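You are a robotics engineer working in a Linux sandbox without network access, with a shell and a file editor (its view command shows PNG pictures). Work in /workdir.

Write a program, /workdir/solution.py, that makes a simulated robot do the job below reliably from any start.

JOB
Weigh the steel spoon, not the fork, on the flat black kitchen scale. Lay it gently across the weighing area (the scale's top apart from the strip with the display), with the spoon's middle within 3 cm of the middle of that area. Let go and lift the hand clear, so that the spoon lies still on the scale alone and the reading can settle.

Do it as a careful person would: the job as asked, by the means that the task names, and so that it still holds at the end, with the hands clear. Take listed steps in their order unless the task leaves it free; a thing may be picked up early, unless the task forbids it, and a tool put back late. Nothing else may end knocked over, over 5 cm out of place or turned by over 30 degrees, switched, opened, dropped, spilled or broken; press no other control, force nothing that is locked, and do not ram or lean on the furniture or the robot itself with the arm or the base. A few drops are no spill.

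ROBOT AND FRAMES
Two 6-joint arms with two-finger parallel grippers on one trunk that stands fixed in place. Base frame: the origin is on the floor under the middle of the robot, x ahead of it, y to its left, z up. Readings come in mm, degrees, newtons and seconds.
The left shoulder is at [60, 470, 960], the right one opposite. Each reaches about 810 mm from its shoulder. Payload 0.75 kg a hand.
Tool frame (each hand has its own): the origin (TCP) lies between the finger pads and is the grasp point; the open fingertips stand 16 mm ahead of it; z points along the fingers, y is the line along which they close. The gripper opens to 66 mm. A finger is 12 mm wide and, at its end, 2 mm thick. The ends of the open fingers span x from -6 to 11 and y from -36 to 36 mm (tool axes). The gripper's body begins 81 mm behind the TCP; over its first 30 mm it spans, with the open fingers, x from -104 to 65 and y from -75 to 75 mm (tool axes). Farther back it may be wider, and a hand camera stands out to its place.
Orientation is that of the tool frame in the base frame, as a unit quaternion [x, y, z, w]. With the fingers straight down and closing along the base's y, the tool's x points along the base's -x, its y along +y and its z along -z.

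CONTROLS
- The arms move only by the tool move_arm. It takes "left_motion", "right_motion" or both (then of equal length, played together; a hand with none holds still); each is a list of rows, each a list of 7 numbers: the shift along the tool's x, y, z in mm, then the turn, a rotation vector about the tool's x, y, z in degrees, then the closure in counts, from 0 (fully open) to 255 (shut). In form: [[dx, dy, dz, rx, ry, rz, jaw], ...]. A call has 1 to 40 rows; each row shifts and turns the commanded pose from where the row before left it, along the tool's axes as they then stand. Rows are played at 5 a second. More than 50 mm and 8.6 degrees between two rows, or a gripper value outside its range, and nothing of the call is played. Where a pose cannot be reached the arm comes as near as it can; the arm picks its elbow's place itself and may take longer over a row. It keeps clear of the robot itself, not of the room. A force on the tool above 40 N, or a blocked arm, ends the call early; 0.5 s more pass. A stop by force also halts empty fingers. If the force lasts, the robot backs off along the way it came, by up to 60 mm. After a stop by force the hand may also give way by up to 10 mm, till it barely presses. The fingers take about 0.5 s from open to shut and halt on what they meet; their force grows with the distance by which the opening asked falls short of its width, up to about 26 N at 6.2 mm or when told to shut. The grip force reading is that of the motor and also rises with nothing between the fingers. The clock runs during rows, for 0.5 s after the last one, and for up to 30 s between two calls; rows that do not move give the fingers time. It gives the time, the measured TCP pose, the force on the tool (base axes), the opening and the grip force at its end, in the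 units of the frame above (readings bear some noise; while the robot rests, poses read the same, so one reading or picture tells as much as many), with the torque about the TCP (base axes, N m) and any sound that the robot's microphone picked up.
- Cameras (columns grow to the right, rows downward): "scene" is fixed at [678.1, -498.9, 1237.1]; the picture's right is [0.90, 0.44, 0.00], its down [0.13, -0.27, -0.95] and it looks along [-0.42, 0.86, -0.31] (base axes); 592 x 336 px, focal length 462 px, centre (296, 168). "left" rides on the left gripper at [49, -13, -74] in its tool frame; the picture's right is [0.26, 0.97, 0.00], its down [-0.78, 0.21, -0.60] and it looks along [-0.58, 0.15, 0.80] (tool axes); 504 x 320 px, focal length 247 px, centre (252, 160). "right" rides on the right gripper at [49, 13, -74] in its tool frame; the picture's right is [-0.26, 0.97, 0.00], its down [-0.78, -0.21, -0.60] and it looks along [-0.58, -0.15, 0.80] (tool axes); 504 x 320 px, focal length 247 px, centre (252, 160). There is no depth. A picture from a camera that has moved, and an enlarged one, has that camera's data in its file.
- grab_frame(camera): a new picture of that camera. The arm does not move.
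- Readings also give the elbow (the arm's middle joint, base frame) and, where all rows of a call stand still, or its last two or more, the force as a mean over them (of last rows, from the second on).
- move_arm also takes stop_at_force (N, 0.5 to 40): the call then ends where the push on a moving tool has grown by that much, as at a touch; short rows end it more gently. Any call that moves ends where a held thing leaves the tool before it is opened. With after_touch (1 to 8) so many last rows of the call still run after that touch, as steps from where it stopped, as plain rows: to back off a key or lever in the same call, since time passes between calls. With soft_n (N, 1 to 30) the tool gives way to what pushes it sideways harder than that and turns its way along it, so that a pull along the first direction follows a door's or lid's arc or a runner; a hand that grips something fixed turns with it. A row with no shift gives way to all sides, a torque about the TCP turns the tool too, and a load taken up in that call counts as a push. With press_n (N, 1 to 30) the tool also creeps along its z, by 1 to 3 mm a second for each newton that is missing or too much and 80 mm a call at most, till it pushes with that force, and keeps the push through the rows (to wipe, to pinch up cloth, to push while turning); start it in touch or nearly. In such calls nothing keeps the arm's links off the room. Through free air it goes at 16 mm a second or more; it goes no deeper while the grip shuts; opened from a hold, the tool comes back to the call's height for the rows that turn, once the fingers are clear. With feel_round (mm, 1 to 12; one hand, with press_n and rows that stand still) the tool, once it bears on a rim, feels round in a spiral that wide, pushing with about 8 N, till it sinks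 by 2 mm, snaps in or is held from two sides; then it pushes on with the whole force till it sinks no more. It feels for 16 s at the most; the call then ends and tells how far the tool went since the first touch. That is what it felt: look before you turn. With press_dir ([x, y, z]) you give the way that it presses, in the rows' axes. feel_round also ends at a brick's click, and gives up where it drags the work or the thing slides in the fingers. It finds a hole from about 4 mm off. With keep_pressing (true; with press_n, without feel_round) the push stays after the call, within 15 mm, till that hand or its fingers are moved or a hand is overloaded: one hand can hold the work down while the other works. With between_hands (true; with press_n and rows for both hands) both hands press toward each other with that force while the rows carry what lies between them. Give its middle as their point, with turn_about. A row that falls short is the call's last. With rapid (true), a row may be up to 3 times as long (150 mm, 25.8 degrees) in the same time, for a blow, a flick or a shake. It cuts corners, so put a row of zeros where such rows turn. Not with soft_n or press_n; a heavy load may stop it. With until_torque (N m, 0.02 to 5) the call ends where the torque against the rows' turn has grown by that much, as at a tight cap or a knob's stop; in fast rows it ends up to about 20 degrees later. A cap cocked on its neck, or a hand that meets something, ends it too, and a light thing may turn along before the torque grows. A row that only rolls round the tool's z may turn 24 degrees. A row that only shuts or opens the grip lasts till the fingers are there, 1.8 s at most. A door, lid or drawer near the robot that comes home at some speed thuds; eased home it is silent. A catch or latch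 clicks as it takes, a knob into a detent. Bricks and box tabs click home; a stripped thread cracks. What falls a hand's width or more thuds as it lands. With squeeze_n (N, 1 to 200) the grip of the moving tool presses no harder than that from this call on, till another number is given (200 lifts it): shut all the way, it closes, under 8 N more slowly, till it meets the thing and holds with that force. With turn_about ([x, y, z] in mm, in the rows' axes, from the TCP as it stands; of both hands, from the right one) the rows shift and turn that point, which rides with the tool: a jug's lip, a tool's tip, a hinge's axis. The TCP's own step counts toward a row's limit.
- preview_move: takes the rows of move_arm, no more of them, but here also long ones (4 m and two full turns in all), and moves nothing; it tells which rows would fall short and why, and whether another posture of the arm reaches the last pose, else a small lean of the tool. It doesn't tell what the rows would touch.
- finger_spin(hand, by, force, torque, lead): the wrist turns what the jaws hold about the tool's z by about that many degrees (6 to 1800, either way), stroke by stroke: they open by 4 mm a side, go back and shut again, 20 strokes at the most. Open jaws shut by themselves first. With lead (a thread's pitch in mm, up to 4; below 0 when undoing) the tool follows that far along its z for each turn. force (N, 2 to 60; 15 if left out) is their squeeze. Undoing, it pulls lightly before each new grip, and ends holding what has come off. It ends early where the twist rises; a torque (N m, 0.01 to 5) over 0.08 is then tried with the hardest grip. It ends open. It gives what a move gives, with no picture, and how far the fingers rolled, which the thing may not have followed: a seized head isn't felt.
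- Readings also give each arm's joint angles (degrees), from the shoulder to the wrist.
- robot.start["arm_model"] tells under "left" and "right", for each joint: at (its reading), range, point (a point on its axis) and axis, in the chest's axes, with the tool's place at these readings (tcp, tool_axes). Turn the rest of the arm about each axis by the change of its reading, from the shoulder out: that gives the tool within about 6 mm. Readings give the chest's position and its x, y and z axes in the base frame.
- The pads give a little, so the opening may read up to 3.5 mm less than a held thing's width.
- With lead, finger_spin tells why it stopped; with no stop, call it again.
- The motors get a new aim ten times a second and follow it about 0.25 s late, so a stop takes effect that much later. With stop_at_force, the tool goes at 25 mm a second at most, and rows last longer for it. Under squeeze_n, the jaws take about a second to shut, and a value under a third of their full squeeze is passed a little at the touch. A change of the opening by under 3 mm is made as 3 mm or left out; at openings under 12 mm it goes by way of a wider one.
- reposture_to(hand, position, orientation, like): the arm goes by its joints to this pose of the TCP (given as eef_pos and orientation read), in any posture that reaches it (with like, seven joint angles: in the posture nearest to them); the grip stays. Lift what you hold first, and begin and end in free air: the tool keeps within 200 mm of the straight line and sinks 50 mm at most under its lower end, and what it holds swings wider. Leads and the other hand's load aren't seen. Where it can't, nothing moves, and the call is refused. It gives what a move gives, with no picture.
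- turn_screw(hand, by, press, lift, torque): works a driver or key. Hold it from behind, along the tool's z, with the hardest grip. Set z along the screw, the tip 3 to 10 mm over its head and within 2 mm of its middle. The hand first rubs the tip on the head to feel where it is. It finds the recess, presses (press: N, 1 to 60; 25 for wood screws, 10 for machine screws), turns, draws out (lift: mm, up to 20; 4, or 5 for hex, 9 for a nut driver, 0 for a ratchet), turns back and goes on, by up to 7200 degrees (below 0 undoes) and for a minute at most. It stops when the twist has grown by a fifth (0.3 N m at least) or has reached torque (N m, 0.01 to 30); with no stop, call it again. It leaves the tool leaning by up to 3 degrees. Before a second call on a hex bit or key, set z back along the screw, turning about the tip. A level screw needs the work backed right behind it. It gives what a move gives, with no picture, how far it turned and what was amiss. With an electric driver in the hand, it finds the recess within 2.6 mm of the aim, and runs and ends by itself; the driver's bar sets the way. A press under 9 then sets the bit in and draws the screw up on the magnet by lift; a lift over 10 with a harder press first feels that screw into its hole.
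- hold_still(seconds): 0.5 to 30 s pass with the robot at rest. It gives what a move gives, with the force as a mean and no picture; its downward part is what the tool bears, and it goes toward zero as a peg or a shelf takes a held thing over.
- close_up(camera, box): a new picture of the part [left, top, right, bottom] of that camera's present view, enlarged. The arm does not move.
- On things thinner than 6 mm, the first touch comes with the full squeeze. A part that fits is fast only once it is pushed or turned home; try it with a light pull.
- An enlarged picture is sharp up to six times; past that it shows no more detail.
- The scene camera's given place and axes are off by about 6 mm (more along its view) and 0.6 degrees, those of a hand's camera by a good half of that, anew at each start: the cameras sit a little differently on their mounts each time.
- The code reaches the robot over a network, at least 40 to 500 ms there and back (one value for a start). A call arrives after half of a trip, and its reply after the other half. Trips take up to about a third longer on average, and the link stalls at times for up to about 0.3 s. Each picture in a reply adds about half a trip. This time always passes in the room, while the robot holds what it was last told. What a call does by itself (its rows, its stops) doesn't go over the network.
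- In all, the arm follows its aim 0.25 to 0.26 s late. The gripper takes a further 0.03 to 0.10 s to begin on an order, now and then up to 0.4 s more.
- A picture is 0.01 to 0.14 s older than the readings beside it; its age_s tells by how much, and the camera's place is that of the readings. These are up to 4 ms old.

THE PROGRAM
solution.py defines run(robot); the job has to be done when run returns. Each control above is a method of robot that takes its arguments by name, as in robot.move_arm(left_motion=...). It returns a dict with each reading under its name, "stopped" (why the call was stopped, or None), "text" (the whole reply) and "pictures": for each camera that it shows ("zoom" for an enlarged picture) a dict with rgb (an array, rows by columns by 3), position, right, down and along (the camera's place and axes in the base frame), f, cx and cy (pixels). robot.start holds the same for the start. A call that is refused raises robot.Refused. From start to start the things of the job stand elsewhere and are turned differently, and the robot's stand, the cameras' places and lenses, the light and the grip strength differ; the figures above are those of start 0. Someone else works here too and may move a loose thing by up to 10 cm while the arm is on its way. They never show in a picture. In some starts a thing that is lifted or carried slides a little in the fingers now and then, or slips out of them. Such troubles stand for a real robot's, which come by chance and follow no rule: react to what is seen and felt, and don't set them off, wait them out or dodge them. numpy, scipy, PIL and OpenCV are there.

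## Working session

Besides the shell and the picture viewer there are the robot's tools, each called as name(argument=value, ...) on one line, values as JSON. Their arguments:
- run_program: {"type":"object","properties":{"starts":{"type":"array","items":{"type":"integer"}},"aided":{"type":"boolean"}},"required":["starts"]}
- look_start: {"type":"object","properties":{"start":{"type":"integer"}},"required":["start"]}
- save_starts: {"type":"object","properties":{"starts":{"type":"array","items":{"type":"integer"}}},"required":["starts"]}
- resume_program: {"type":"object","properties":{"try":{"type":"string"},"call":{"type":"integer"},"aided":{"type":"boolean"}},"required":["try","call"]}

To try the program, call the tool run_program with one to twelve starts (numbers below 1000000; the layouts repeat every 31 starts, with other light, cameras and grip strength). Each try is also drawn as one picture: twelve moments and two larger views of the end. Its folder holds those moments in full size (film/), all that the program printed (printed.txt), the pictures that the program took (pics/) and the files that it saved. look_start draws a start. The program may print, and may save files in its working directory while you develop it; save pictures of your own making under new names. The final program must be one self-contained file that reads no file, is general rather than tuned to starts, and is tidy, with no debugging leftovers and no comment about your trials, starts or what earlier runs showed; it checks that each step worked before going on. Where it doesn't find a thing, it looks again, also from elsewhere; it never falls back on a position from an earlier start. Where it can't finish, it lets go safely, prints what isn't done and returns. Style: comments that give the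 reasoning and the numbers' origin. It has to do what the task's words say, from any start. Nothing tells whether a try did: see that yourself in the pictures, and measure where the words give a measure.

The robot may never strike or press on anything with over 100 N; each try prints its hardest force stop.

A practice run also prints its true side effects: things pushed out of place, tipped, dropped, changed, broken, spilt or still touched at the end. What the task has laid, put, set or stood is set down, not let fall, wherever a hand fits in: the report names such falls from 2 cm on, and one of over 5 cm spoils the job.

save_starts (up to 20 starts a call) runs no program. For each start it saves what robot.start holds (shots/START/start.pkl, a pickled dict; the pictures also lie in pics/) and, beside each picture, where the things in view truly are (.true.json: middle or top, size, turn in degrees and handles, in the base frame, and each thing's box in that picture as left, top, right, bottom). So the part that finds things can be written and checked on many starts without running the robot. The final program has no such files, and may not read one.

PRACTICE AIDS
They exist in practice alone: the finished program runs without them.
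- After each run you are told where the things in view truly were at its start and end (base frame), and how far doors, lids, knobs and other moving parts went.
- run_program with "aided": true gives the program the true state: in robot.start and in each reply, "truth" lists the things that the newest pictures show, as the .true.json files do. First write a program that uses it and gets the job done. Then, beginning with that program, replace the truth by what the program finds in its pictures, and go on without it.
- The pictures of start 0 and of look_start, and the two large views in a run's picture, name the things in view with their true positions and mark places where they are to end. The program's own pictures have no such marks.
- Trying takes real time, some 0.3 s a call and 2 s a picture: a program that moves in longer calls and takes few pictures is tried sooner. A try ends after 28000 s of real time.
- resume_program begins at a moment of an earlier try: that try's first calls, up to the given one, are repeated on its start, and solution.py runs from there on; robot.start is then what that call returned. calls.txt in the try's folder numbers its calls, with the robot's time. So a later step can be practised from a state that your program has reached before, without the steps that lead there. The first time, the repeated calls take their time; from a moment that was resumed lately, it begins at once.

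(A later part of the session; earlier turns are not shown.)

```bash
cd /workdir; cat dev/p3_arm.py; cat dev/p4_job.py; cat dev/p9_debug.py
```

```text
SIDES = ("left", "right")
HAND_DOWN = np.diag([-1.0, 1.0, -1.0])
HAND_LENGTH, ARM_LINK, STRETCH = 200.0, 303.0, 595.0
PINCH = 7.0
OPEN, AJAR, SHUT = 0, 139, 255
LEANS = np.array([(pitch, roll) for pitch in range(0, 36, 5) for roll in range(-12, 13, 4)], float)


class Setback(Exception):
    pass


def hand_axes(heading, pitch=0.0, roll=0.0):
    angles = np.stack(np.broadcast_arrays(heading, roll, np.negative(pitch)), -1)
    return Rotation.from_euler("ZXY", angles, degrees=True).as_matrix() @ HAND_DOWN


class Arm:
    def __init__(self, rig, side):
        self.rig, self.side = rig, side
        start = rig.robot.start
        chest = np.array(start["chest axes"], float)
        self.shoulder = np.array(start["chest position"]) + np.array(start["arm_model"][side]["point"][1]) @ chest
        self.jaw = OPEN
        self.mount = start["pictures"][side], self.position, self.axes

    @property
    def position(self):
        return np.array(self.rig.reading[self.side + "_eef_pos"], float)

    @property
    def axes(self):
        return Rotation.from_quat(self.rig.reading[self.side + "_orientation"]).as_matrix()

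    @property
    def opening(self):
        return self.rig.reading[self.side + "_opening"]

    @property
    def pinch(self):
        return self.position + PINCH * self.axes[:, 2]

    @property
    def angles(self):
        heading, roll, pitch = Rotation.from_matrix(self.axes @ HAND_DOWN).as_euler("ZXY", degrees=True)
        return np.array([heading, -pitch, roll])

    def bearing(self, point):
        return np.degrees(np.arctan2(point[1] - self.shoulder[1], point[0] - self.shoulder[0]))

    def strain(self, pinch, fingers):
        wrist = pinch - (HAND_LENGTH + PINCH) * fingers - self.shoulder
        span = np.linalg.norm(wrist, axis=-1)
        level = np.linalg.norm(wrist[..., :2], axis=-1)
        slope = np.arctan2(wrist[..., 2], level) - np.arccos(np.minimum(span / (2 * ARM_LINK), 1))
        cos_bend = np.cos(slope) * (wrist[..., :2] * fingers[..., :2]).sum(-1) / level + np.sin(slope) * fingers[..., 2]
        bend = np.degrees(np.arccos(np.clip(cos_bend, -1, 1)))
        fits = (span < STRETCH) & (level > 150) & (bend > 15) & (bend < 118)
        return np.where(fits, (np.maximum(span - 555, 0) / 35) ** 2, np.inf)

    def play(self, rows):
        reply = self.rig.robot.move_arm(**{self.side + "_motion": [[float(v) for v in row[:6]] + [int(row[6])] for row in rows]})
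        self.rig.reading = reply
        if reply["stopped"]:
            raise Setback(f"the {self.side} arm was stopped: {reply['stopped']}")

    def move(self, pinch, angles=None, step=35.0, within=None):
        for _ in range(4 if within else 1):
            start, start_angles = self.pinch, self.angles
            angles = start_angles if angles is None else np.array(angles, float)
            count = int(max(np.linalg.norm(pinch - start) / step, np.linalg.norm(angles - start_angles) / (step / 5))) + 1
            share = np.linspace(0, 1, count + 1)[:, None]
            axes = hand_axes(*(start_angles + share * (angles - start_angles)).T)
            tcp = start + share * (pinch - start) - PINCH * axes[:, :, 2]
            rows = [[*(a.T @ shift), *Rotation.from_matrix(a.T @ b).as_rotvec(degrees=True), self.jaw]
                    for a, b, shift in zip(axes, axes[1:], np.diff(tcp, axis=0))]
            rows.append([0] * 6 + [self.jaw])
            for first in range(0, len(rows), 40):
                self.play(rows[first:first + 40])
            if within and np.linalg.norm(pinch - self.pinch) < within:
                break

    def grip(self, jaw, rows=1):
        steps = np.linspace(self.jaw, jaw, rows + 1)[1:]
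        self.jaw = jaw
        self.play([[0] * 6 + [value] for value in (*steps, jaw, jaw)])

    def rise_to(self, z):
        if self.pinch[2] < z - 10:
            self.move(np.r_[self.pinch[:2], z], step=20.0)

    def touch_down(self, lowest, step, lag_limit):
        aim = self.pinch[:2]
        heights = [self.pinch[2]]
        while heights[-1] > lowest and len(heights) < 40:
            drift = np.clip(0.3 * (aim - self.pinch[:2]), -0.5, 0.5)
            self.move(self.pinch + [*drift, -step])
            heights.append(self.pinch[2])
            for back in (2, 3):
                if len(heights) > back + 1 and back * step - (heights[-1 - back] - heights[-1]) > lag_limit:
                    return True
        return False

    def view(self, picture=None):
        picture = picture or self.rig.robot.grab_frame(camera=self.side)["pictures"][self.side]
        return View(picture, (self.position, self.axes, self.opening))

    def clearance(self, points, pinches, axes, opening):
        picture, position, own_axes = self.mount
        view = View(picture, (position, own_axes, opening))
        room = cv2.distanceTransform(view.clear, cv2.DIST_L2, 3)
        local = np.einsum("nji,npj->npi", axes, points[None] - (pinches - PINCH * axes[:, :, 2])[:, None])
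        return view.sample(room, view.project(position + local @ own_axes.T)).min(1)

    def viewpoint(self, points):
        middle = (points.min(0) + points.max(0)) / 2
        heading, pitch, distance, ahead = (a.ravel() for a in np.meshgrid(
            self.bearing(middle) + np.arange(-45, 46, 15.0), np.arange(0, 41, 5.0), [260, 300, 340, 380, 430], [0.25, 0.35, 0.45, 0.55]))
        axes = hand_axes(heading, pitch)
        picture, position, own_axes = self.mount
        eye = own_axes.T @ (picture["position"] - position)
        sight = np.stack([-ahead, np.full_like(ahead, -eye[1] / 110), np.sqrt(1 - ahead ** 2)], 1)
        pinches = middle - np.einsum("nij,nj->ni", axes, eye + sight * distance[:, None] - [0, 0, PINCH])
        room = self.clearance(points, pinches, axes, 66.0)
        cost = (self.strain(pinches, axes[:, :, 2]) + np.maximum(22 - room, 0) / 8 + (distance - 260) / 120
                + (pitch / 25) ** 2 + np.abs(heading - self.angles[0]) / 150)
        cost[(pinches[:, 2] < WORKTOP + 90) | (pinches[:, 2] > WORKTOP + 270)] = np.inf
        best = np.argmin(cost)
        return cost[best], pinches[best], (heading[best], pitch[best], 0.0)

    def park(self):
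        spot = self.shoulder + [270, -np.sign(self.shoulder[1]) * 60, 160]
        if np.linalg.norm(self.pinch - spot) > 40:
            self.rise_to(WORKTOP + 100)
            self.move(spot, (self.bearing(spot), 0, 0))


GOAL_BEHIND_DISPLAY = 104.0
SCALE_TOP = np.array([(x, y, 0.0) for x in (-24, 196) for y in (-85, 85)])
TARE_BUTTON = np.array([0.0, -55.0])
GRASP_AHEAD, GRASP_HEIGHT = 10.0, 10.0
HOVER, CARRY = 28.0, 40.0
GOOD_ENOUGH = 16.0
SCAN = [(x, y) for x in (430, 590) for y in (0, 220, -220, 440, -420)]


@dataclass
class Plan:
    arm: Arm
    flip: float
    pitch: float
    roll: float
    spot: np.ndarray = None
    heading: float = 0.0


class Job:
    def __init__(self, robot):
        self.robot, self.reading = robot, robot.start
        self.arms = [Arm(self, side) for side in SIDES]
        self.arm = None
        self.holding = False
        self.last_seen = {}

    def use(self, arm):
        if arm is not self.arm:
            for other in self.arms:
                if other is not arm:
                    other.park()
        self.arm = arm

    def look_at(self, points):
        options = [(arm.viewpoint(points), arm) for arm in self.arms]
        (cost, pinch, angles), arm = min(options, key=lambda o: o[0][0] + 1.5 * (o[1] is not (self.arm or o[1])))
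        if not np.isfinite(cost):
            return None
        self.use(arm)
        arm.rise_to(WORKTOP + 90)
        arm.jaw = OPEN
        arm.move(pinch, angles)
        if arm.opening < 60:
            arm.grip(OPEN)
        return arm.view()

    def close_up(self, camera, view, points):
        pixels = view.project(points)
        size = np.array(view.clear.shape[::-1])
        half = size / 2 * np.clip((np.ptp(pixels, axis=0) / size).max() * 1.35, 0.25, 1.0)
        centre = np.clip((pixels.min(0) + pixels.max(0)) / 2, half, size - half)
        box = [int(v) for v in (*(centre - half), *(centre + half))]
        return self.robot.close_up(camera=camera, box=box)["pictures"]["zoom"]

    def scene_hints(self, outline, z):
        view = View(self.robot.grab_frame(camera="scene")["pictures"]["scene"])
        grid = np.array([(x, y, z) for x in np.linspace(300, 660, 4) for y in np.linspace(-250, 480, 6)])
        pixels = view.project(grid)
        inside = ((pixels > 0) & (pixels < view.clear.shape[::-1])).all(1)
        if inside.sum() >= 3:
            view = View(self.close_up("scene", view, grid[inside]))
        return view.search(outline, z)[:2]

    def places(self, outline, z):
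        if outline in self.last_seen:
            yield self.extent(outline, self.last_seen[outline])
        for hint in self.scene_hints(outline, z):
            yield self.extent(outline, hint)
        for x, y in SCAN:
            yield np.array([(x + dx, y + dy, z) for dx in (-70, 70) for dy in (-70, 70)], float)

    @staticmethod
    def extent(outline, sighting):
        points = outline.points[::4]
        if outline is DISPLAY:
            points = np.r_[points, [(0, -64, 0), (0, 64, 0)]]
        return sighting.around(points)

    def confirm(self, outline, view, sighting):
        state = [*sighting.middle, sighting.yaw, sighting.slope, *sighting.tilt]
        points = np.r_[outline.points, [(0, -64, 0), (0, 64, 0)]] if outline is DISPLAY else outline.points
        zoom = self.arm.view(self.close_up(self.arm.side, view, view.place(points, state)))
        found = zoom.search(outline, sighting.middle[2], sighting.middle, 25.0, sighting.yaw + np.arange(-8, 9, 4.0), tilt=sighting.tilt)
        if not found or found[0].seen.min() < 0.6:
            return None
        best = found[0]
        if outline is DISPLAY:
            marks = [zoom.shades(best, patch(6, 6) + side * TARE_BUTTON) for side in (1, -1)]
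            if min(map(len, marks)) > 100 and np.ptp(marks[1]) > 2 * np.ptp(marks[0]):
                best.yaw = wrap(best.yaw + 180)
            return best
        rival = zoom.search(FORK if outline is SPOON else SPOON, best.middle[2], best.middle, 15.0,
                            best.yaw + np.arange(-4, 5, 4.0), tilt=best.tilt)
        return best if not rival or rival[0].merit < best.merit else None

    def find(self, outline, z):
        for place in self.places(outline, z):
            queue = [(place, True)]
            while queue:
                points, first = queue.pop(0)
                view = self.look_at(points)
                for sighting in view.search(outline, z)[:3] if view else []:
                    if sighting.seen.min() >= 0.7 and sighting.detail >= 0.4:
                        confirmed = self.confirm(outline, view, sighting)
                        if confirmed:
                            self.last_seen[outline] = confirmed
                            return confirmed
                    if first:
                        queue.append((self.extent(outline, sighting), False))
        return None

    @staticmethod
    def lean_cost(arm, point, heading, lift):
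        fingers = hand_axes(heading, *LEANS.T)[:, :, 2]
        strain = arm.strain(point + lift * UP, fingers)
        return strain if abs(wrap(heading - arm.bearing(point))) <= 100 else strain + np.inf

    def lay_costs(self, arm, scale, flip):
        goal = scale.at(GOAL_BEHIND_DISPLAY, up=GRASP_HEIGHT)
        turns = np.array([side + skew for side in (-90, 90) for skew in (0, -20, 20, -40, 40)])
        headings = wrap(scale.yaw + turns)
        costs = np.array([self.lean_cost(arm, goal + GRASP_AHEAD * direction(heading + flip), heading, CARRY - SCALE_HEIGHT)
                          + abs(abs(turn) - 90) / 10 for heading, turn in zip(headings, turns)])
        return costs.min(0), headings[costs.argmin(0)]

    def direct_plan(self, middle, yaw, scale):
        grasp = middle + GRASP_AHEAD * direction(yaw) + GRASP_HEIGHT * UP
        best = np.inf, None
        for arm in self.arms:
            for flip in (0.0, 180.0):
                lay, headings = self.lay_costs(arm, scale, flip)
                cost = self.lean_cost(arm, grasp, wrap(yaw + flip), HOVER) + lay + LEAN_COST
                k = np.argmin(cost)
                if cost[k] < best[0]:
                    best = cost[k], Plan(arm, flip, *LEANS[k], heading=headings[k])
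        return best

    def relay_plan(self, spoon, scale, fork):
        taken = np.r_[spoon.around(SPOON.points), scale.around(SCALE_TOP), fork.around(FORK.points)][:, :2]
        low, high = taken.min(0) - 5, taken.max(0) + 5
        grasp = spoon.at(GRASP_AHEAD, up=GRASP_HEIGHT)
        best = np.inf, None
        for x in np.arange(low[0] + 20, high[0], 15.0):
            for y in np.arange(low[1] + 20, high[1], 15.0):
                for turn in (0, -25, 25):
                    middle, yaw = np.array([x, y, spoon.middle[2]]), wrap(spoon.yaw + turn)
                    shape = middle + SPOON.points[::3] @ about("z", yaw).T
                    on_scale = ((shape - scale.at(86)) @ about("z", scale.yaw))[:, :2]
                    to_fork = np.linalg.norm(shape[:, None, :2] - fork.around(FORK.points[::3])[None, :, :2], axis=2)
                    if ((shape[:, :2] < low).any() or (shape[:, :2] > high).any() or to_fork.min() < 30
                            or (np.abs(on_scale) < [110 + 25, 85 + 25]).all(1).any()):
                        continue
                    onward, second = self.direct_plan(middle, yaw, scale)
                    spot = middle + GRASP_AHEAD * direction(yaw) + GRASP_HEIGHT * UP
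                    for arm in self.arms if second else []:
                        for flip in (0.0, 180.0):
                            cost = (self.lean_cost(arm, grasp, wrap(spoon.yaw + flip), HOVER) + LEAN_COST + onward
                                    + self.lean_cost(arm, spot, wrap(yaw + flip), HOVER) + abs(turn) / 50)
                            k = np.argmin(cost)
                            if cost[k] < best[0]:
                                best = cost[k], Plan(arm, flip, *LEANS[k], spot=spot, heading=wrap(yaw + flip))
        return best

    def plan(self, spoon, scale):
        _, plan = self.direct_plan(spoon.middle, spoon.yaw, scale)
        if plan is None:
            fork = self.find(FORK, WORKTOP)
            if fork is None:
                raise Setback("the fork, which the spoon has to pass, was not found")
            _, plan = self.relay_plan(spoon, scale, fork)
        if plan is None:
            raise Setback("no hand can bring the spoon to the scale")
        return plan

    def sight_spoon(self, spoon):
        found = self.arm.view().search(SPOON, spoon.middle[2], spoon.middle, 45.0, spoon.yaw + np.arange(-16, 17, 4.0),
                                       tilt=spoon.tilt, slope_sd=3.0)
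        if not found:
            raise Setback("the spoon is no longer under the hand")
        self.last_seen[SPOON] = found[0]
        return found[0]

    def pick_up(self, spoon, plan):
        arm = plan.arm
        if arm is not self.arm:
            spoon.tilt = np.zeros(2)
        self.use(arm)

        def above(height):
            return spoon.at(GRASP_AHEAD, up=GRASP_HEIGHT + height), (wrap(spoon.yaw + plan.flip), plan.pitch, plan.roll)

        arm.jaw = OPEN
        arm.move(*above(HOVER + 20), step=25.0)
        for _ in range(4):
            spoon = self.sight_spoon(spoon)
            pinch, angles = above(HOVER)
            miss = (pinch - arm.pinch) @ about("z", spoon.yaw)
            if arm.jaw == AJAR and (np.abs(miss) < [5, 3, 8]).all() and abs(wrap(angles[0] - arm.angles[0])) < 3:
                break
            arm.jaw = AJAR if np.linalg.norm(miss[:2]) < 25 else OPEN
            arm.move(pinch, angles, step=12.0, within=2.5)
        else:
            raise Setback("the hand could not be lined up with the spoon")
        arm.move(*above(12), step=5.0)
        if not arm.touch_down(above(-16)[0][2], 2.5, 4.0):
            raise Setback("the fingertips found nothing to stand on beside the spoon")
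        touch = arm.pinch
        self.note("touch", touch=touch, want=above(0)[0], spoon=spoon)
        arm.move(touch + 5 * UP)
        arm.grip(SHUT, rows=5)
        self.note("shut")
        self.holding = True
        self.check_hold()
        arm.move(touch + CARRY * UP, step=8.0, within=4.0)
        self.check_hold()
        self.note("lifted")
        return touch[2] - spoon.middle[2], spoon

    def note(self, *a, **k):
        pass

    def check_hold(self):
        if not 3.5 < self.arm.opening < 17:
            self.holding = self.arm.opening > 3.5
            raise Setback(f"the fingers are {self.arm.opening:.1f} mm apart, so they do not hold the spoon's neck")

    def carry(self, pinch, angles):
        arm = self.arm
        start, start_angles = arm.pinch, arm.angles
        legs = int(np.linalg.norm(pinch - start) / 70) + 1
        for share in np.arange(1, legs + 1) / legs:
            waypoint = np.r_[(start + share * (pinch - start))[:2], pinch[2]]
            arm.move(waypoint, start_angles + share * (np.array(angles) - start_angles), step=15.0)
            self.check_hold()

    def sight_scale(self, scale, angles, height):
        arm = self.arm
        offsets = np.array([(x, y) for x in range(-40, 1, 10) for y in range(-60, 61, 10)], float)
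        pinches = np.array([np.r_[scale.at(GOAL_BEHIND_DISPLAY + x, y)[:2], height] for x, y in offsets])
        axes = np.repeat(hand_axes(*angles)[None], len(pinches), 0)
        room = arm.clearance(scale.around(DISPLAY.points[::4]), pinches, axes, arm.opening)
        cost = np.minimum(arm.strain(pinches, axes[:, :, 2]), 99) + np.maximum(20 - room, 0) / 4 + np.linalg.norm(offsets, axis=1) / 40
        self.carry(pinches[np.argmin(cost)], angles)
        found = arm.view().search(DISPLAY, scale.middle[2], scale.middle, 110.0, scale.yaw + np.arange(-42, 43, 6.0), slope_sd=0.1)
        return found[0] if found else None

    def set_down(self, spot, angles):
        arm = self.arm
        arm.move(spot + 10 * UP, angles, step=5.0, within=3.0)
        self.check_hold()
        touched = arm.touch_down(spot[2] - 10, 1.5, 2.0)
        self.note("down", touched=touched, spot=spot)
        if not touched:
            raise Setback("nothing bears the spoon where it should lie")
        self.let_go()

    def let_go(self):
        arm = self.arm
        arm.move(arm.pinch + 3 * UP)
        arm.jaw = int(255 * (1 - (arm.opening - 3) / 66))
        arm.grip(AJAR, rows=4)
        self.holding = False
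        arm.move(arm.pinch + 50 * UP, step=8.0)

    def lay_on_scale(self, scale, plan, spoon, stand):
        turn = plan.heading - scale.yaw
        on_scale = self.is_over(scale, spoon.middle)
        top = spoon.middle[2] + stand + (0 if on_scale else SCALE_HEIGHT)
        height = top + CARRY - SCALE_HEIGHT
        angles = (plan.heading, plan.pitch, plan.roll)
        seen = self.sight_scale(scale, angles, height)
        if seen is None:
            for hint in self.scene_hints(DISPLAY, WORKTOP + SCALE_HEIGHT):
                hint.middle[2], hint.yaw = scale.middle[2], scale.yaw + (hint.yaw - scale.yaw + 90) % 180 - 90
                seen = seen or self.sight_scale(hint, angles, height)
        if seen is None:
            raise Setback("the scale is no longer where it was")
        self.last_seen[DISPLAY] = seen
        angles = (wrap(seen.yaw + turn), plan.pitch, plan.roll)
        spot = seen.at(GOAL_BEHIND_DISPLAY) + GRASP_AHEAD * direction(angles[0] + plan.flip)
        self.carry(np.r_[spot[:2], height], angles)
        self.note("over", scale=seen, top=top)
        self.set_down(np.r_[spot[:2], top], angles)

    @staticmethod
    def is_over(scale, point):
        return (np.abs((point - scale.at(86)) @ about("z", scale.yaw))[:2] < [110, 85]).all()

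    def offset_on_scale(self):
        scale = self.last_seen[DISPLAY]
        lying = [(GOAL_BEHIND_DISPLAY + x, y, 5) for x in (-20, 20) for y in (-92, 0, 92)]
        view = self.look_at(scale.around(np.r_[DISPLAY.points[::6], lying]))
        if view is None:
            return None
        found = view.search(DISPLAY, scale.middle[2], scale.middle, 110.0, scale.yaw + np.arange(-42, 43, 6.0), slope_sd=0.1)
        scale = found and self.confirm(DISPLAY, view, found[0])
        if not scale:
            return None
        self.last_seen[DISPLAY] = scale
        goal = scale.at(GOAL_BEHIND_DISPLAY)
        for sighting in view.search(SPOON, goal[2], goal, 70.0, tilt=scale.tilt, tilt_sd=0.1, z_sd=1.0):
            if self.confirm(SPOON, view, sighting):
                self.last_seen[SPOON] = sighting
                return np.linalg.norm((sighting.middle - goal)[:2])
        return None

    def attempt(self):
        scale = self.find(DISPLAY, WORKTOP + SCALE_HEIGHT)
        if scale is None:
            raise Setback("the scale was not found")
        spoon = self.find(SPOON, WORKTOP)
        if spoon is None:
            raise Setback("the spoon was not found")
        plan = self.plan(spoon, scale)
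        self.note("plan", plan=plan, spoon=spoon, scale=scale)
        stand, spoon = self.pick_up(spoon, plan)
        if plan.spot is not None:
            spot = np.r_[plan.spot[:2], spoon.middle[2] + stand]
            angles = (plan.heading, plan.pitch, plan.roll)
            self.carry(spot + HOVER * UP, angles)
            self.set_down(spot, angles)
            spoon.yaw = wrap(plan.heading + plan.flip)
            spoon.middle = np.r_[(spot - GRASP_AHEAD * direction(spoon.yaw))[:2], spoon.middle[2]]
            return None
        self.lay_on_scale(scale, plan, spoon, stand)
        return self.offset_on_scale()

    def recover(self):
        arm = self.arm
        if self.holding and arm.opening > 3.5:
            arm.touch_down(WORKTOP - 10, 2.5, 4.0)
            self.let_go()
        elif arm.jaw == SHUT:
            arm.grip(AJAR)
        self.holding = False
        arm.rise_to(WORKTOP + 90)


LEAN_COST = (LEANS[:, 0] / 30) ** 2 + (LEANS[:, 1] / 10) ** 2


def run(robot):
    job = Job(robot)
    for _ in range(6):
        try:
            offset = job.attempt()
        except Setback as setback:
            print("Setback:", setback)
            job.recover()
            continue
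        if offset is not None and offset < GOOD_ENOUGH:
            print(f"Done: the spoon lies on the scale, {offset:.0f} mm from the middle of the weighing area.")
            return
    print("Not done")


import pickle, time, traceback
np.set_printoptions(precision=1, suppress=True, linewidth=220)
_LOG, _TXT = [], []
_run = run
def _say(*a):
    _TXT.append(" ".join(str(x) for x in a))
class _Spy:
    def __init__(s, robot):
        s._r = robot; s.start = robot.start; s.Refused = robot.Refused; s.last = robot.start; s.n = 0
    def __getattr__(s, name):
        f = getattr(s._r, name)
        def call(**k):
            r = f(**k); s.n += 1
            if "left_eef_pos" in r: s.last = {a: b for a, b in r.items() if a != "pictures"}
            if name == "move_arm":
                h = "left" if "left_motion" in k else "right"
                extra = [f"{a}: {r[a]}" for a in r if "reach" in a or "sound" in a or "heard" in a]
                _say(f"  #{s.n} t={r['t']} {h[0]} rows={len(k[h+'_motion'])} p={r[h+'_eef_pos']} F={r[h+'_ft_force']} o={r[h+'_opening']} g={r[h+'_grip_force']}", r["stopped"] or "", *extra)
            for c, p in r.get("pictures", {}).items():
                _LOG.append(dict(tag=f"{s.n}{c[0]}", h=k.get("camera", c), pic=p, r=s.last, truth=r.get("truth")))
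            return r
        return call
def _short(v):
    if isinstance(v, Sighting): return f"<{v.middle} yaw {v.yaw:.1f} tilt {v.tilt} sl {v.slope:.1f} sup {(v.support*100).astype(int)} seen {(v.seen*100).astype(int)} d {v.detail:.2f}>"
    if isinstance(v, Plan): return f"<{v.arm.side} flip {v.flip} p {v.pitch} r {v.roll} spot {v.spot} h {v.heading:.0f}>"
    if isinstance(v, list): return "[" + ", ".join(_short(x) for x in v) + "]"
    if isinstance(v, tuple): return "(" + ", ".join(_short(x) for x in v) + ")"
    return str(v)
_search = View.search
def _s(self, outline, *a, **k):
    r = _search(self, outline, *a, **k)
    _say("search", {id(SPOON): "spoon", id(FORK): "fork", id(DISPLAY): "display"}[id(outline)], f"f={self.focal:.0f}", _short(r)); return r
View.search = _s
def _note(self, tag, **k):
    _say("NOTE", tag, "pinch", self.arm.pinch, "ang", self.arm.angles, "open", self.arm.opening, *[f"{a}={_short(b)}" for a, b in k.items()])
    if _PICS and tag in ("touch", "shut", "lifted", "down"):
        sc = View(self.robot.start["pictures"]["scene"]); p = self.arm.pinch
        self.close_up("scene", sc, p + np.array([(-110, -80, -20), (60, 80, 20), (60, -80, -20), (-110, 80, 20)]))
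        if tag != "down": self.robot.grab_frame(camera=self.arm.side)
Job.note = _note
_PICS = True
_print = print
def print(*a):
    _say("PRINT", *a); _print(*a)
def run(robot):
    try:
        _run(_Spy(robot))
    except Exception:
        _say(traceback.format_exc()); _print(traceback.format_exc()[-600:])
    finally:
        pickle.dump(_LOG, open("log.pkl", "wb")); open("trace.txt", "w").write("\n".join(_TXT) + "\n")
```

```bash
cd /workdir; cat dev/u.py dev/data.py dev/show.py; cut -c1-260 runs/007_start0/trace.txt | head -120
```

```text
import json, pickle, numpy as np, cv2, glob, os
from scipy.spatial.transform import Rotation as Rot
np.set_printoptions(precision=2, suppress=True, linewidth=200)
def load(p):
    c=json.load(open(p.replace('.png','.json')))
    c={k:(np.array(v) if isinstance(v,list) else v) for k,v in c.items()}
    c['rgb']=cv2.imread(p)[:,:,::-1].copy(); return c
def proj(c,P):
    d=np.asarray(P,float)-c['position']; z=d@c['along']
    return np.stack([c['cx']+c['f']*(d@c['right'])/z, c['cy']+c['f']*(d@c['down'])/z],-1)
def back(c,uv,z):
    uv=np.asarray(uv,float)
    d=c['along']+((uv[...,0]-c['cx'])/c['f'])[...,None]*c['right']+((uv[...,1]-c['cy'])/c['f'])[...,None]*c['down']
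    return c['position']+d*((z-c['position'][2])/d[...,2])[...,None]
def ortho(c,x0,x1,y0,y1,z,res):
    X,Y=np.meshgrid(np.arange(x1,x0,-res),np.arange(y1,y0,-res),indexing='ij')
    uv=proj(c,np.stack([X,Y,np.full_like(X,z,dtype=float)],-1)).astype(np.float32)-0.5
    return cv2.remap(c['rgb'],uv[...,0],uv[...,1],cv2.INTER_CUBIC)
def save(p,im): cv2.imwrite(p,np.ascontiguousarray(im[:,:,::-1]))
def grid(im,x0,x1,y0,y1,res,step=20):
    im=im.copy()
    for x in np.arange(np.ceil(x0/step)*step,x1,step):
        r=int((x1-x)/res); cv2.line(im,(0,r),(8,r),(255,255,0)); cv2.putText(im,str(int(x)),(10,r+4),0,0.35,(255,255,0))
    for y in np.arange(np.ceil(y0/step)*step,y1,step):
        r=int((y1-y)/res); cv2.line(im,(r,0),(r,8),(255,255,0)); cv2.putText(im,str(int(y)),(r-10,20),0,0.35,(255,255,0))
    return im
import sys; sys.path.insert(0,'dev')
from u import *
def hand_of(r,h): return np.array(r[h+'_eef_pos']),Rot.from_quat(r[h+'_orientation']).as_matrix(),r[h+'_opening']
def items(pattern='runs/006_*',starts=False):
    for d in sorted(glob.glob(pattern)):
        if not os.path.exists(d+'/log.pkl'): continue
        T={}
        for i,e in enumerate(pickle.load(open(d+'/log.pkl','rb'))):
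            if 'pic' in e:
                T=dict(T); T.update({t['name']:t for t in e.get('truth') or []})
                yield f"{d[5:]}:{i}:{e['h'][0]}{e['tag']}",e['pic'],(hand_of(e['r'],e['h']) if e['h']!='scene' else None),T
def shots(cams=('scene','left','right')):
    for d in sorted(glob.glob('shots/*'),key=lambda s:int(s[6:])):
        r=pickle.load(open(d+'/start.pkl','rb')); T={}
        for c in ('scene','left','right'): T.update({t['name']:t for t in json.load(open(f'{d}/pics/000_{c}.true.json'))['things']})
        for c in cams: yield f'{d}:{c}',r['pictures'][c],(hand_of(r,c) if c!='scene' else None),T
def mod(*parts):
    import types
    m=types.ModuleType('sol'); sys.modules['sol']=m
    exec(compile(''.join(open(f'dev/{p}.py').read() for p in (parts or ('p1_head','p2_vision'))),'sol','exec'),m.__dict__); return m
def draw(v,pic,o,s,col=(255,0,0),mag=3,size=(330,250)):
    uv=v.project(v.place(o.points,s.state)); c=(uv.min(0)+uv.max(0))/2
    mag=min(mag,0.9*min(np.array(size)/(np.ptp(uv,axis=0)+1)))
    M=np.array([[mag,0,size[0]/2-mag*c[0]],[0,mag,size[1]/2-mag*c[1]]])
    im=cv2.warpAffine((255*(pic['rgb']/255.)**0.7).astype(np.uint8),M,size)
    for q in uv*mag+M[:,2]: cv2.circle(im,(int(round(q[0])),int(round(q[1]))),1,col,-1)
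    return im
def sheet(ims,C=6,path='dev/m.png'):
    ims=list(ims)
    while len(ims)%C: ims.append(ims[0]*0)
    save(path,np.vstack([np.hstack(ims[i:i+C]) for i in range(0,len(ims),C)]))
from data import *
ims=[]
for a in sys.argv[2:]:
    d,tags=a.split(':'); L=pickle.load(open(f'runs/{d}/log.pkl','rb'))
    for e in L:
        if e['tag'][:-1] in tags.split(','):
            im=cv2.resize((255*(e['pic']['rgb']/255.)**0.8).astype(np.uint8),(504,320) if int(sys.argv[1])<5 else (400,254)); cv2.putText(im,d+' '+e['tag'],(2,12),0,0.45,(255,255,0)); ims.append(im)
sheet(ims,int(sys.argv[1]))
search display f=608 []
  #3 t=2.5 l rows=5 p=[332.4, 409.2, 1123.4] F=[12.3, -3.1, 9.7] o=66.0 g=0.1 
  #4 t=4.2 r rows=5 p=[309.7, 1.4, 1050.1] F=[0.4, -1.1, 4.3] o=66.0 g=0.0 
search display f=247 []
  #6 t=8.2 r rows=13 p=[331.9, -409.0, 1116.4] F=[-2.3, 0.9, -9.6] o=66.0 g=0.2 
  #7 t=10.2 l rows=7 p=[358.2, 212.2, 1081.1] F=[-9.6, 9.5, -6.3] o=66.0 g=0.1 
search display f=247 [<[387.8 266.4 918.3] yaw -0.0 tilt [ 0.1 -0.1] sl 0.0 sup [100 100 100 100] seen [100 100 100 100] d 0.94>]
search display f=738 [<[387.1 266.5 916.9] yaw 0.2 tilt [ 0.2 -0.5] sl 0.2 sup [100 100 100 100] seen [100 100 100 100] d 2.80>]
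search spoon f=613 [<[468.6  43.1 901.3] yaw -90.4 tilt [0.1 0.3] sl 0.3 sup [100 100 100 100] seen [100 100 100 100] d 0.48>]
  #12 t=15.1 l rows=10 p=[403.6, 125.2, 1043.8] F=[-14.2, 14.4, -7.8] o=66.0 g=0.1 
search spoon f=247 [<[465.8  36.8 896.5] yaw -89.0 tilt [ 2.3 -1.1] sl -0.4 sup [100 100 100 100] seen [100 100 100 100] d 0.72>]
search spoon f=552 [<[466.5  36.6 894.5] yaw -89.4 tilt [ 2.1 -1.1] sl 0.2 sup [100 100 100 100] seen [100 100 100 100] d 1.62>]
search fork f=552 []
NOTE plan pinch [ 403.9  124.7 1036.8] ang [-61.1   4.9   0.2] open 66.0 plan=<left flip 0.0 p 20.0 r 4.0 spot None h -90> spoon=<[466.5  36.6 894.5] yaw -89.4 tilt [ 2.1 -1.1] sl 0.2 sup [100 100 100 100] seen [100 100 100 100] d 1.62> scale=<[387.1 266.5 916
  #15 t=18.8 l rows=8 p=[464.7, 28.1, 957.7] F=[-17.7, 15.8, -3.5] o=66.0 g=0.1 
search spoon f=247 []
PRINT Setback: the spoon is no longer under the hand
  #17 t=20.3 l rows=3 p=[465.3, 26.8, 997.7] F=[-21.6, 19.4, -9.0] o=66.0 g=0.0 
  #18 t=23.0 l rows=10 p=[362.3, 298.3, 1078.3] F=[13.5, -8.3, 4.0] o=66.0 g=0.0 
search display f=247 [<[388.4 268.2 913.6] yaw 0.3 tilt [1.9 0.3] sl 0.0 sup [100 100 100 100] seen [100 100 100 100] d 0.99>]
search display f=512 [<[385.3 265.2 913.9] yaw 0.6 tilt [ 2.9 -0.8] sl 0.3 sup [100 100 100 100] seen [100 100 100 100] d 2.05>]
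  #21 t=26.0 l rows=7 p=[423.8, 142.5, 1045.6] F=[-15.0, 13.6, -8.2] o=66.0 g=0.0 
search spoon f=247 [<[465.8 -53.4 896.5] yaw -89.7 tilt [ 2.3 -0.4] sl -0.0 sup [100 100 100 100] seen [100 100 100 100] d 0.48>]
search spoon f=686 [<[464.2 -55.7 893.1] yaw -89.9 tilt [ 2.3 -1.3] sl 0.7 sup [100 100 100 100] seen [100 100 100 100] d 1.35>]
search fork f=686 []
NOTE plan pinch [ 424.1  141.9 1038.6] ang [-76.3   5.2   1.2] open 66.0 plan=<left flip 0.0 p 35.0 r 4.0 spot None h -89> spoon=<[464.2 -55.7 893.1] yaw -89.9 tilt [ 2.3 -1.3] sl 0.7 sup [100 100 100 100] seen [100 100 100 100] d 1.35> scale=<[385.3 265.2 913
  #24 t=30.5 l rows=11 p=[462.8, -60.7, 955.0] F=[-18.0, 20.8, -2.1] o=66.0 g=0.1 
search spoon f=247 [<[457.9 -60.7 889.4] yaw -90.0 tilt [ 1.9 -1.6] sl 0.3 sup [100 100 100 100] seen [ 34  32 100 100] d 2.02>]
  #26 t=32.0 l rows=3 p=[459.1, -68.0, 928.4] F=[8.4, -9.4, 5.1] o=30.0 g=0.0 
  #27 t=33.1 l rows=2 p=[456.7, -66.7, 919.7] F=[17.6, -18.3, 1.9] o=30.0 g=0.1 
  #28 t=34.3 l rows=3 p=[456.6, -66.5, 921.4] F=[18.5, -20.1, -3.3] o=30.0 g=0.2 
  #29 t=35.4 l rows=2 p=[457.4, -66.7, 934.7] F=[23.1, -24.5, 0.2] o=30.0 g=0.0 
search spoon f=247 [<[458.  -61.9 888.8] yaw -90.2 tilt [ 1.5 -1.1] sl 0.3 sup [100 100 100 100] seen [ 44  41 100  28] d 1.93>]
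  #31 t=37.3 l rows=5 p=[457.7, -68.7, 933.1] F=[3.4, -2.9, 0.0] o=30.0 g=0.0 
  #32 t=38.5 l rows=2 p=[457.6, -68.3, 929.1] F=[7.4, -7.0, 1.1] o=30.0 g=0.2 
  #33 t=39.5 l rows=2 p=[458.0, -68.6, 928.3] F=[12.7, -13.9, 3.7] o=30.0 g=0.0 
  #34 t=40.5 l rows=2 p=[458.0, -68.3, 925.8] F=[6.5, -7.2, 2.5] o=30.0 g=0.0 
  #35 t=41.6 l rows=2 p=[458.5, -68.9, 925.0] F=[12.3, -12.2, 3.4] o=30.0 g=0.1 
  #36 t=42.6 l rows=2 p=[458.0, -68.3, 921.3] F=[12.9, -13.3, 3.3] o=30.0 g=0.0 
  #37 t=43.7 l rows=2 p=[458.1, -68.7, 921.2] F=[11.2, -11.8, 2.9] o=30.0 g=0.1 
  #38 t=44.7 l rows=2 p=[458.4, -69.1, 921.4] F=[8.6, -10.1, 3.8] o=30.0 g=0.1 
NOTE touch pinch [458.9 -73.2 915.8] ang [-90.5  36.2   5.2] open 30.0 touch=[458.9 -73.2 915.8] want=[457.9 -71.9 898.8] spoon=<[458.  -61.9 888.8] yaw -90.2 tilt [ 1.5 -1.1] sl 0.3 sup [100 100 100 100] seen [ 44  41 100  28] d 1.93>
  #41 t=46.2 l rows=2 p=[458.1, -69.0, 920.3] F=[2.6, -2.5, -1.6] o=30.0 g=0.0 
  #42 t=48.6 l rows=7 p=[457.9, -69.1, 920.7] F=[-5.0, 5.5, -0.5] o=10.0 g=24.1 
NOTE shut pinch [458.4 -73.2 915.1] ang [-90.5  36.2   5. ] open 10.0
  #45 t=51.1 l rows=7 p=[457.8, -69.3, 961.9] F=[-14.1, 15.4, -6.9] o=10.0 g=24.3 
NOTE lifted pinch [458.3 -73.4 956.3] ang [-90.6  36.1   5.1] open 10.0
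  #48 t=53.4 l rows=6 p=[458.0, -6.7, 945.4] F=[21.1, -21.1, 1.5] o=10.0 g=24.6 
  #49 t=55.2 l rows=6 p=[460.7, 57.1, 964.4] F=[18.0, -15.3, -0.8] o=10.0 g=24.0 
  #50 t=57.0 l rows=6 p=[463.8, 120.1, 963.3] F=[16.9, -11.1, -1.7] o=10.0 g=24.0 
  #51 t=58.9 l rows=6 p=[466.0, 183.5, 963.5] F=[15.7, -8.4, -2.9] o=10.0 g=24.8 
  #52 t=60.7 l rows=6 p=[467.0, 247.4, 961.4] F=[15.7, -5.9, -4.0] o=10.0 g=24.6 
  #53 t=62.6 l rows=6 p=[467.9, 309.0, 962.2] F=[14.3, -2.9, -4.9] o=10.0 g=23.9 
search display f=247 []
search display f=608 []
PRINT Setback: the scale is no longer where it was
  #57 t=64.8 l rows=2 p=[466.2, 309.6, 960.9] F=[11.5, -1.9, -4.1] o=10.0 g=24.5 
  #58 t=65.9 l rows=2 p=[466.3, 309.7, 961.0] F=[12.7, -1.3, -0.1] o=10.0 g=24.2 
  #59 t=66.9 l rows=2 p=[467.3, 310.0, 960.7] F=[9.7, -0.4, -0.1] o=10.0 g=24.2 
  #60 t=68.0 l rows=2 p=[467.3, 310.0, 960.9] F=[4.1, -1.9, -5.3] o=10.0 g=23.9 
  #61 t=70.0 l rows=6 p=[467.4, 309.9, 961.5] F=[8.1, -2.5, -3.0] o=30.0 g=0.0 
  #62 t=72.3 l rows=8 p=[466.1, 309.6, 1005.1] F=[2.1, -1.9, -9.4] o=30.0 g=0.1 
  #63 t=74.3 l rows=7 p=[359.6, 302.1, 1084.9] F=[3.0, -0.4, -7.8] o=66.0 g=0.1 
search display f=247 [<[388.3 267.6 914.9] yaw 0.4 tilt [ 2.2 -0. ] sl 0.1 sup [100 100 100 100] seen [100 100 100 100] d 0.95>]
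search display f=526 []
  #66 t=76.3 l rows=2 p=[359.3, 302.6, 1086.7] F=[-0.6, 0.1, -7.9] o=66.0 g=0.0 
search display f=247 [<[388.3 267.3 913.6] yaw 0.4 tilt [ 2.3 -0. ] sl 0.2 sup [100 100 100 100] seen [100 100 100 100] d 0.95>]
search display f=530 []
search display f=608 []
  #71 t=80.3 l rows=7 p=[422.9, 139.0, 1095.0] F=[-16.5, 13.4, -11.5] o=66.0 g=0.1 
search display f=247 []
  #73 t=84.6 l rows=15 p=[363.6, 200.8, 1065.2] F=[13.8, -13.3, 4.2] o=66.0 g=0.1 
search display f=247 [<[387.  265.7 918.3] yaw -0.1 tilt [ 0.1 -0.1] sl 0.0 sup [100 100 100 100] seen [100 100 100 100] d 0.98>]
search display f=698 [<[386.3 265.3 916.8] yaw 0.2 tilt [ 0.4 -0.5] sl 0.2 sup [100 100 100 100] seen [100 100 100 100] d 2.76>]
  #76 t=88.3 l rows=11 p=[391.1, 56.6, 1022.7] F=[-9.6, 11.7, -4.1] o=66.0 g=0.1 
search spoon f=247 []
search spoon f=613 []
  #80 t=92.7 l rows=6 p=[425.0, 130.6, 1048.0] F=[-1.8, 0.5, -7.5] o=66.0 g=0.1 
search spoon f=247 []
  #82 t=97.4 l rows=15 p=[363.1, 204.7, 1061.3] F=[12.5, -12.7, 3.9] o=66.0 g=0.0 
search spoon f=247 []
  #84 t=100.9 l rows=8 p=[330.2, 413.0, 1128.4] F=[12.6, -4.5, 5.9] o=66.0 g=0.0 
  #85 t=103.1 r rows=8 p=[355.7, -210.7, 1058.0] F=[-11.5, -11.2, -6.6] o=66.0 g=0.1 
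search spoon f=247 []
  #87 t=106.6 r rows=8 p=[335.9, -407.1, 1121.6] F=[11.9, 3.6, 6.1] o=66.0 g=0.1 
  #88 t=108.0 l rows=4 p=[357.1, 428.2, 1067.7] F=[-1.2, -1.3, 6.6] o=66.0 g=0.0 
search spoon f=247 []
  #90 t=110.8 l rows=3 p=[333.6, 410.4, 1114.2] F=[3.3, -1.3, -5.4] o=66.0 g=0.0 
  #91 t=111.8 r rows=2 p=[338.8, -409.9, 1095.3] F=[12.7, 3.4, 8.6] o=66.0 g=0.0 
search spoon f=247 []
  #93 t=116.2 r rows=12 p=[401.3, -63.6, 1118.1] F=[-13.0, -20.6, -15.3] o=66.0 g=0.0 
search spoon f=247 [<[478.1 343.9 902.7] yaw -89.8 tilt [-1.1 -2.7] sl 1.6 sup [100 100  92 100] seen [ 32  23 100 100] d 0.34>, <[474.6 304.3 904.1] yaw -85.8 tilt [2.3 0.1] sl 0.8 sup [100 100  84  80] seen [ 25  18 100 100] d 0.39>]
  #95 t=120.7 r rows=12 p=[335.1, -408.0, 1123.4] F=[12.4, 3.5, 7.4] o=66.0 g=0.1 
  #96 t=122.5 l rows=6 p=[458.5, 328.8, 1097.2] F=[-13.9, 4.8, -7.0] o=66.0 g=0.0 
search spoon f=247 [<[472.7 333.3 908.2] yaw -89.7 tilt [ 0.3 -1. ] sl -0.1 sup [ 90  97 100 100] seen [100 100 100 100] d 0.99>]
search spoon f=507 [<[473.  334.3 908. ] yaw -89.9 tilt [ 0.  -0.9] sl 0.1 sup [ 95  95 100 100] seen [100 100 100 100] d 2.03>]
search fork f=507 []
NOTE plan pinch [ 458.6  328.8 1090.2] ang [-1.6  1.   0. ] open 66.0 plan=<left flip 0.0 p 0.0 r 0.0 spot None h -90> spoon=<[473.  334.3 908. ] yaw -89.9 tilt [ 0.  -0.9] sl 0.1 sup [ 95  95 100 100] seen [100 100 100 100] d 2.03> scale=<[386.3 265.3 916.8] 
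  #99 t=128.5 l rows=19 p=[475.1, 322.2, 977.2] F=[1.0, -0.5, 6.4] o=66.0 g=0.0 
search spoon f=247 [<[472.1 331.9 908.3] yaw -91.1 tilt [-0.3 -0.7] sl 0.2 sup [100 100 100  92] seen [ 51  48 100 100] d 1.78>]
  #101 t=130.3 l rows=4 p=[471.5, 322.5, 952.3] F=[2.7, -0.7, 5.1] o=30.0 g=0.1 
search spoon f=247 [<[471.8 330.3 908.2] yaw -91.4 tilt [-0.6 -0.9] sl 0.2 sup [100 100 100  90] seen [ 53  51 100  44] d 2.02>]
  #103 t=132.3 l rows=5 p=[472.2, 321.1, 937.0] F=[2.9, 0.0, 6.1] o=30.0 g=0.1 
  #104 t=133.3 l rows=2 p=[472.4, 320.7, 935.6] F=[1.5, -0.2, 6.3] o=30.0 g=0.0 
  #105 t=134.3 l rows=2 p=[472.2, 320.7, 934.2] F=[2.9, 0.6, 9.1] o=29.8 g=0.1 
  #106 t=135.4 l rows=2 p=[473.0, 320.8, 933.8] F=[6.4, -2.0, 17.0] o=29.0 g=0.0 
  #107 t=136.4 l rows=2 p=[473.1, 320.8, 933.7] F=[5.9, -1.1, 19.1] o=28.8 g=0.0 
NOTE touch pinch [473.2 320.8 926.7] ang [-91.3   0.2   0.7] open 28.8 touch=[473.2 320.8 926.7] want=[471.5 320.3 918.2] spoon=<[471.8 330.3 908.2] yaw -91.4 tilt [-0.6 -0.9] sl 0.2 sup [100 100 100  90] seen [ 53  51 100  44] d 2.02>
  #110 t=137.9 l rows=2 p=[472.7, 320.8, 933.8] F=[-4.0, 2.5, 8.0] o=29.3 g=0.0 
  #111 t=140.3 l rows=7 p=[473.6, 320.7, 933.9] F=[8.8, -2.0, 10.7] o=10.9 g=26.5 
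NOTE shut pinch [473.7 320.7 926.9] ang [-91.3   0.1   0.9] open 10.9
  #114 t=142.6 l rows=6 p=[469.8, 322.0, 953.0] F=[0.0, 2.0, -7.4] o=10.9 g=26.1 
  #115 t=144.0 l rows=4 p=[473.1, 319.7, 972.3] F=[7.5, -2.4, -5.2] o=10.9 g=26.0 
NOTE lifted pinch [473.1 319.7 965.3] ang [-91.3   0.1   0.4] open 10.9
  #118 t=146.1 l rows=5 p=[490.1, 266.4, 974.6] F=[-16.3, 8.9, -5.6] o=10.9 g=25.7 
search display f=247 []
search display f=608 []
PRINT Setback: the scale is no longer where it was
  #122 t=148.4 l rows=2 p=[490.4, 266.0, 973.0] F=[-10.7, 5.1, -0.4] o=10.9 g=26.4 
  #123 t=149.5 l rows=2 p=[491.7, 265.5, 972.6] F=[1.4, 0.6, 6.3] o=10.9 g=26.1 
```

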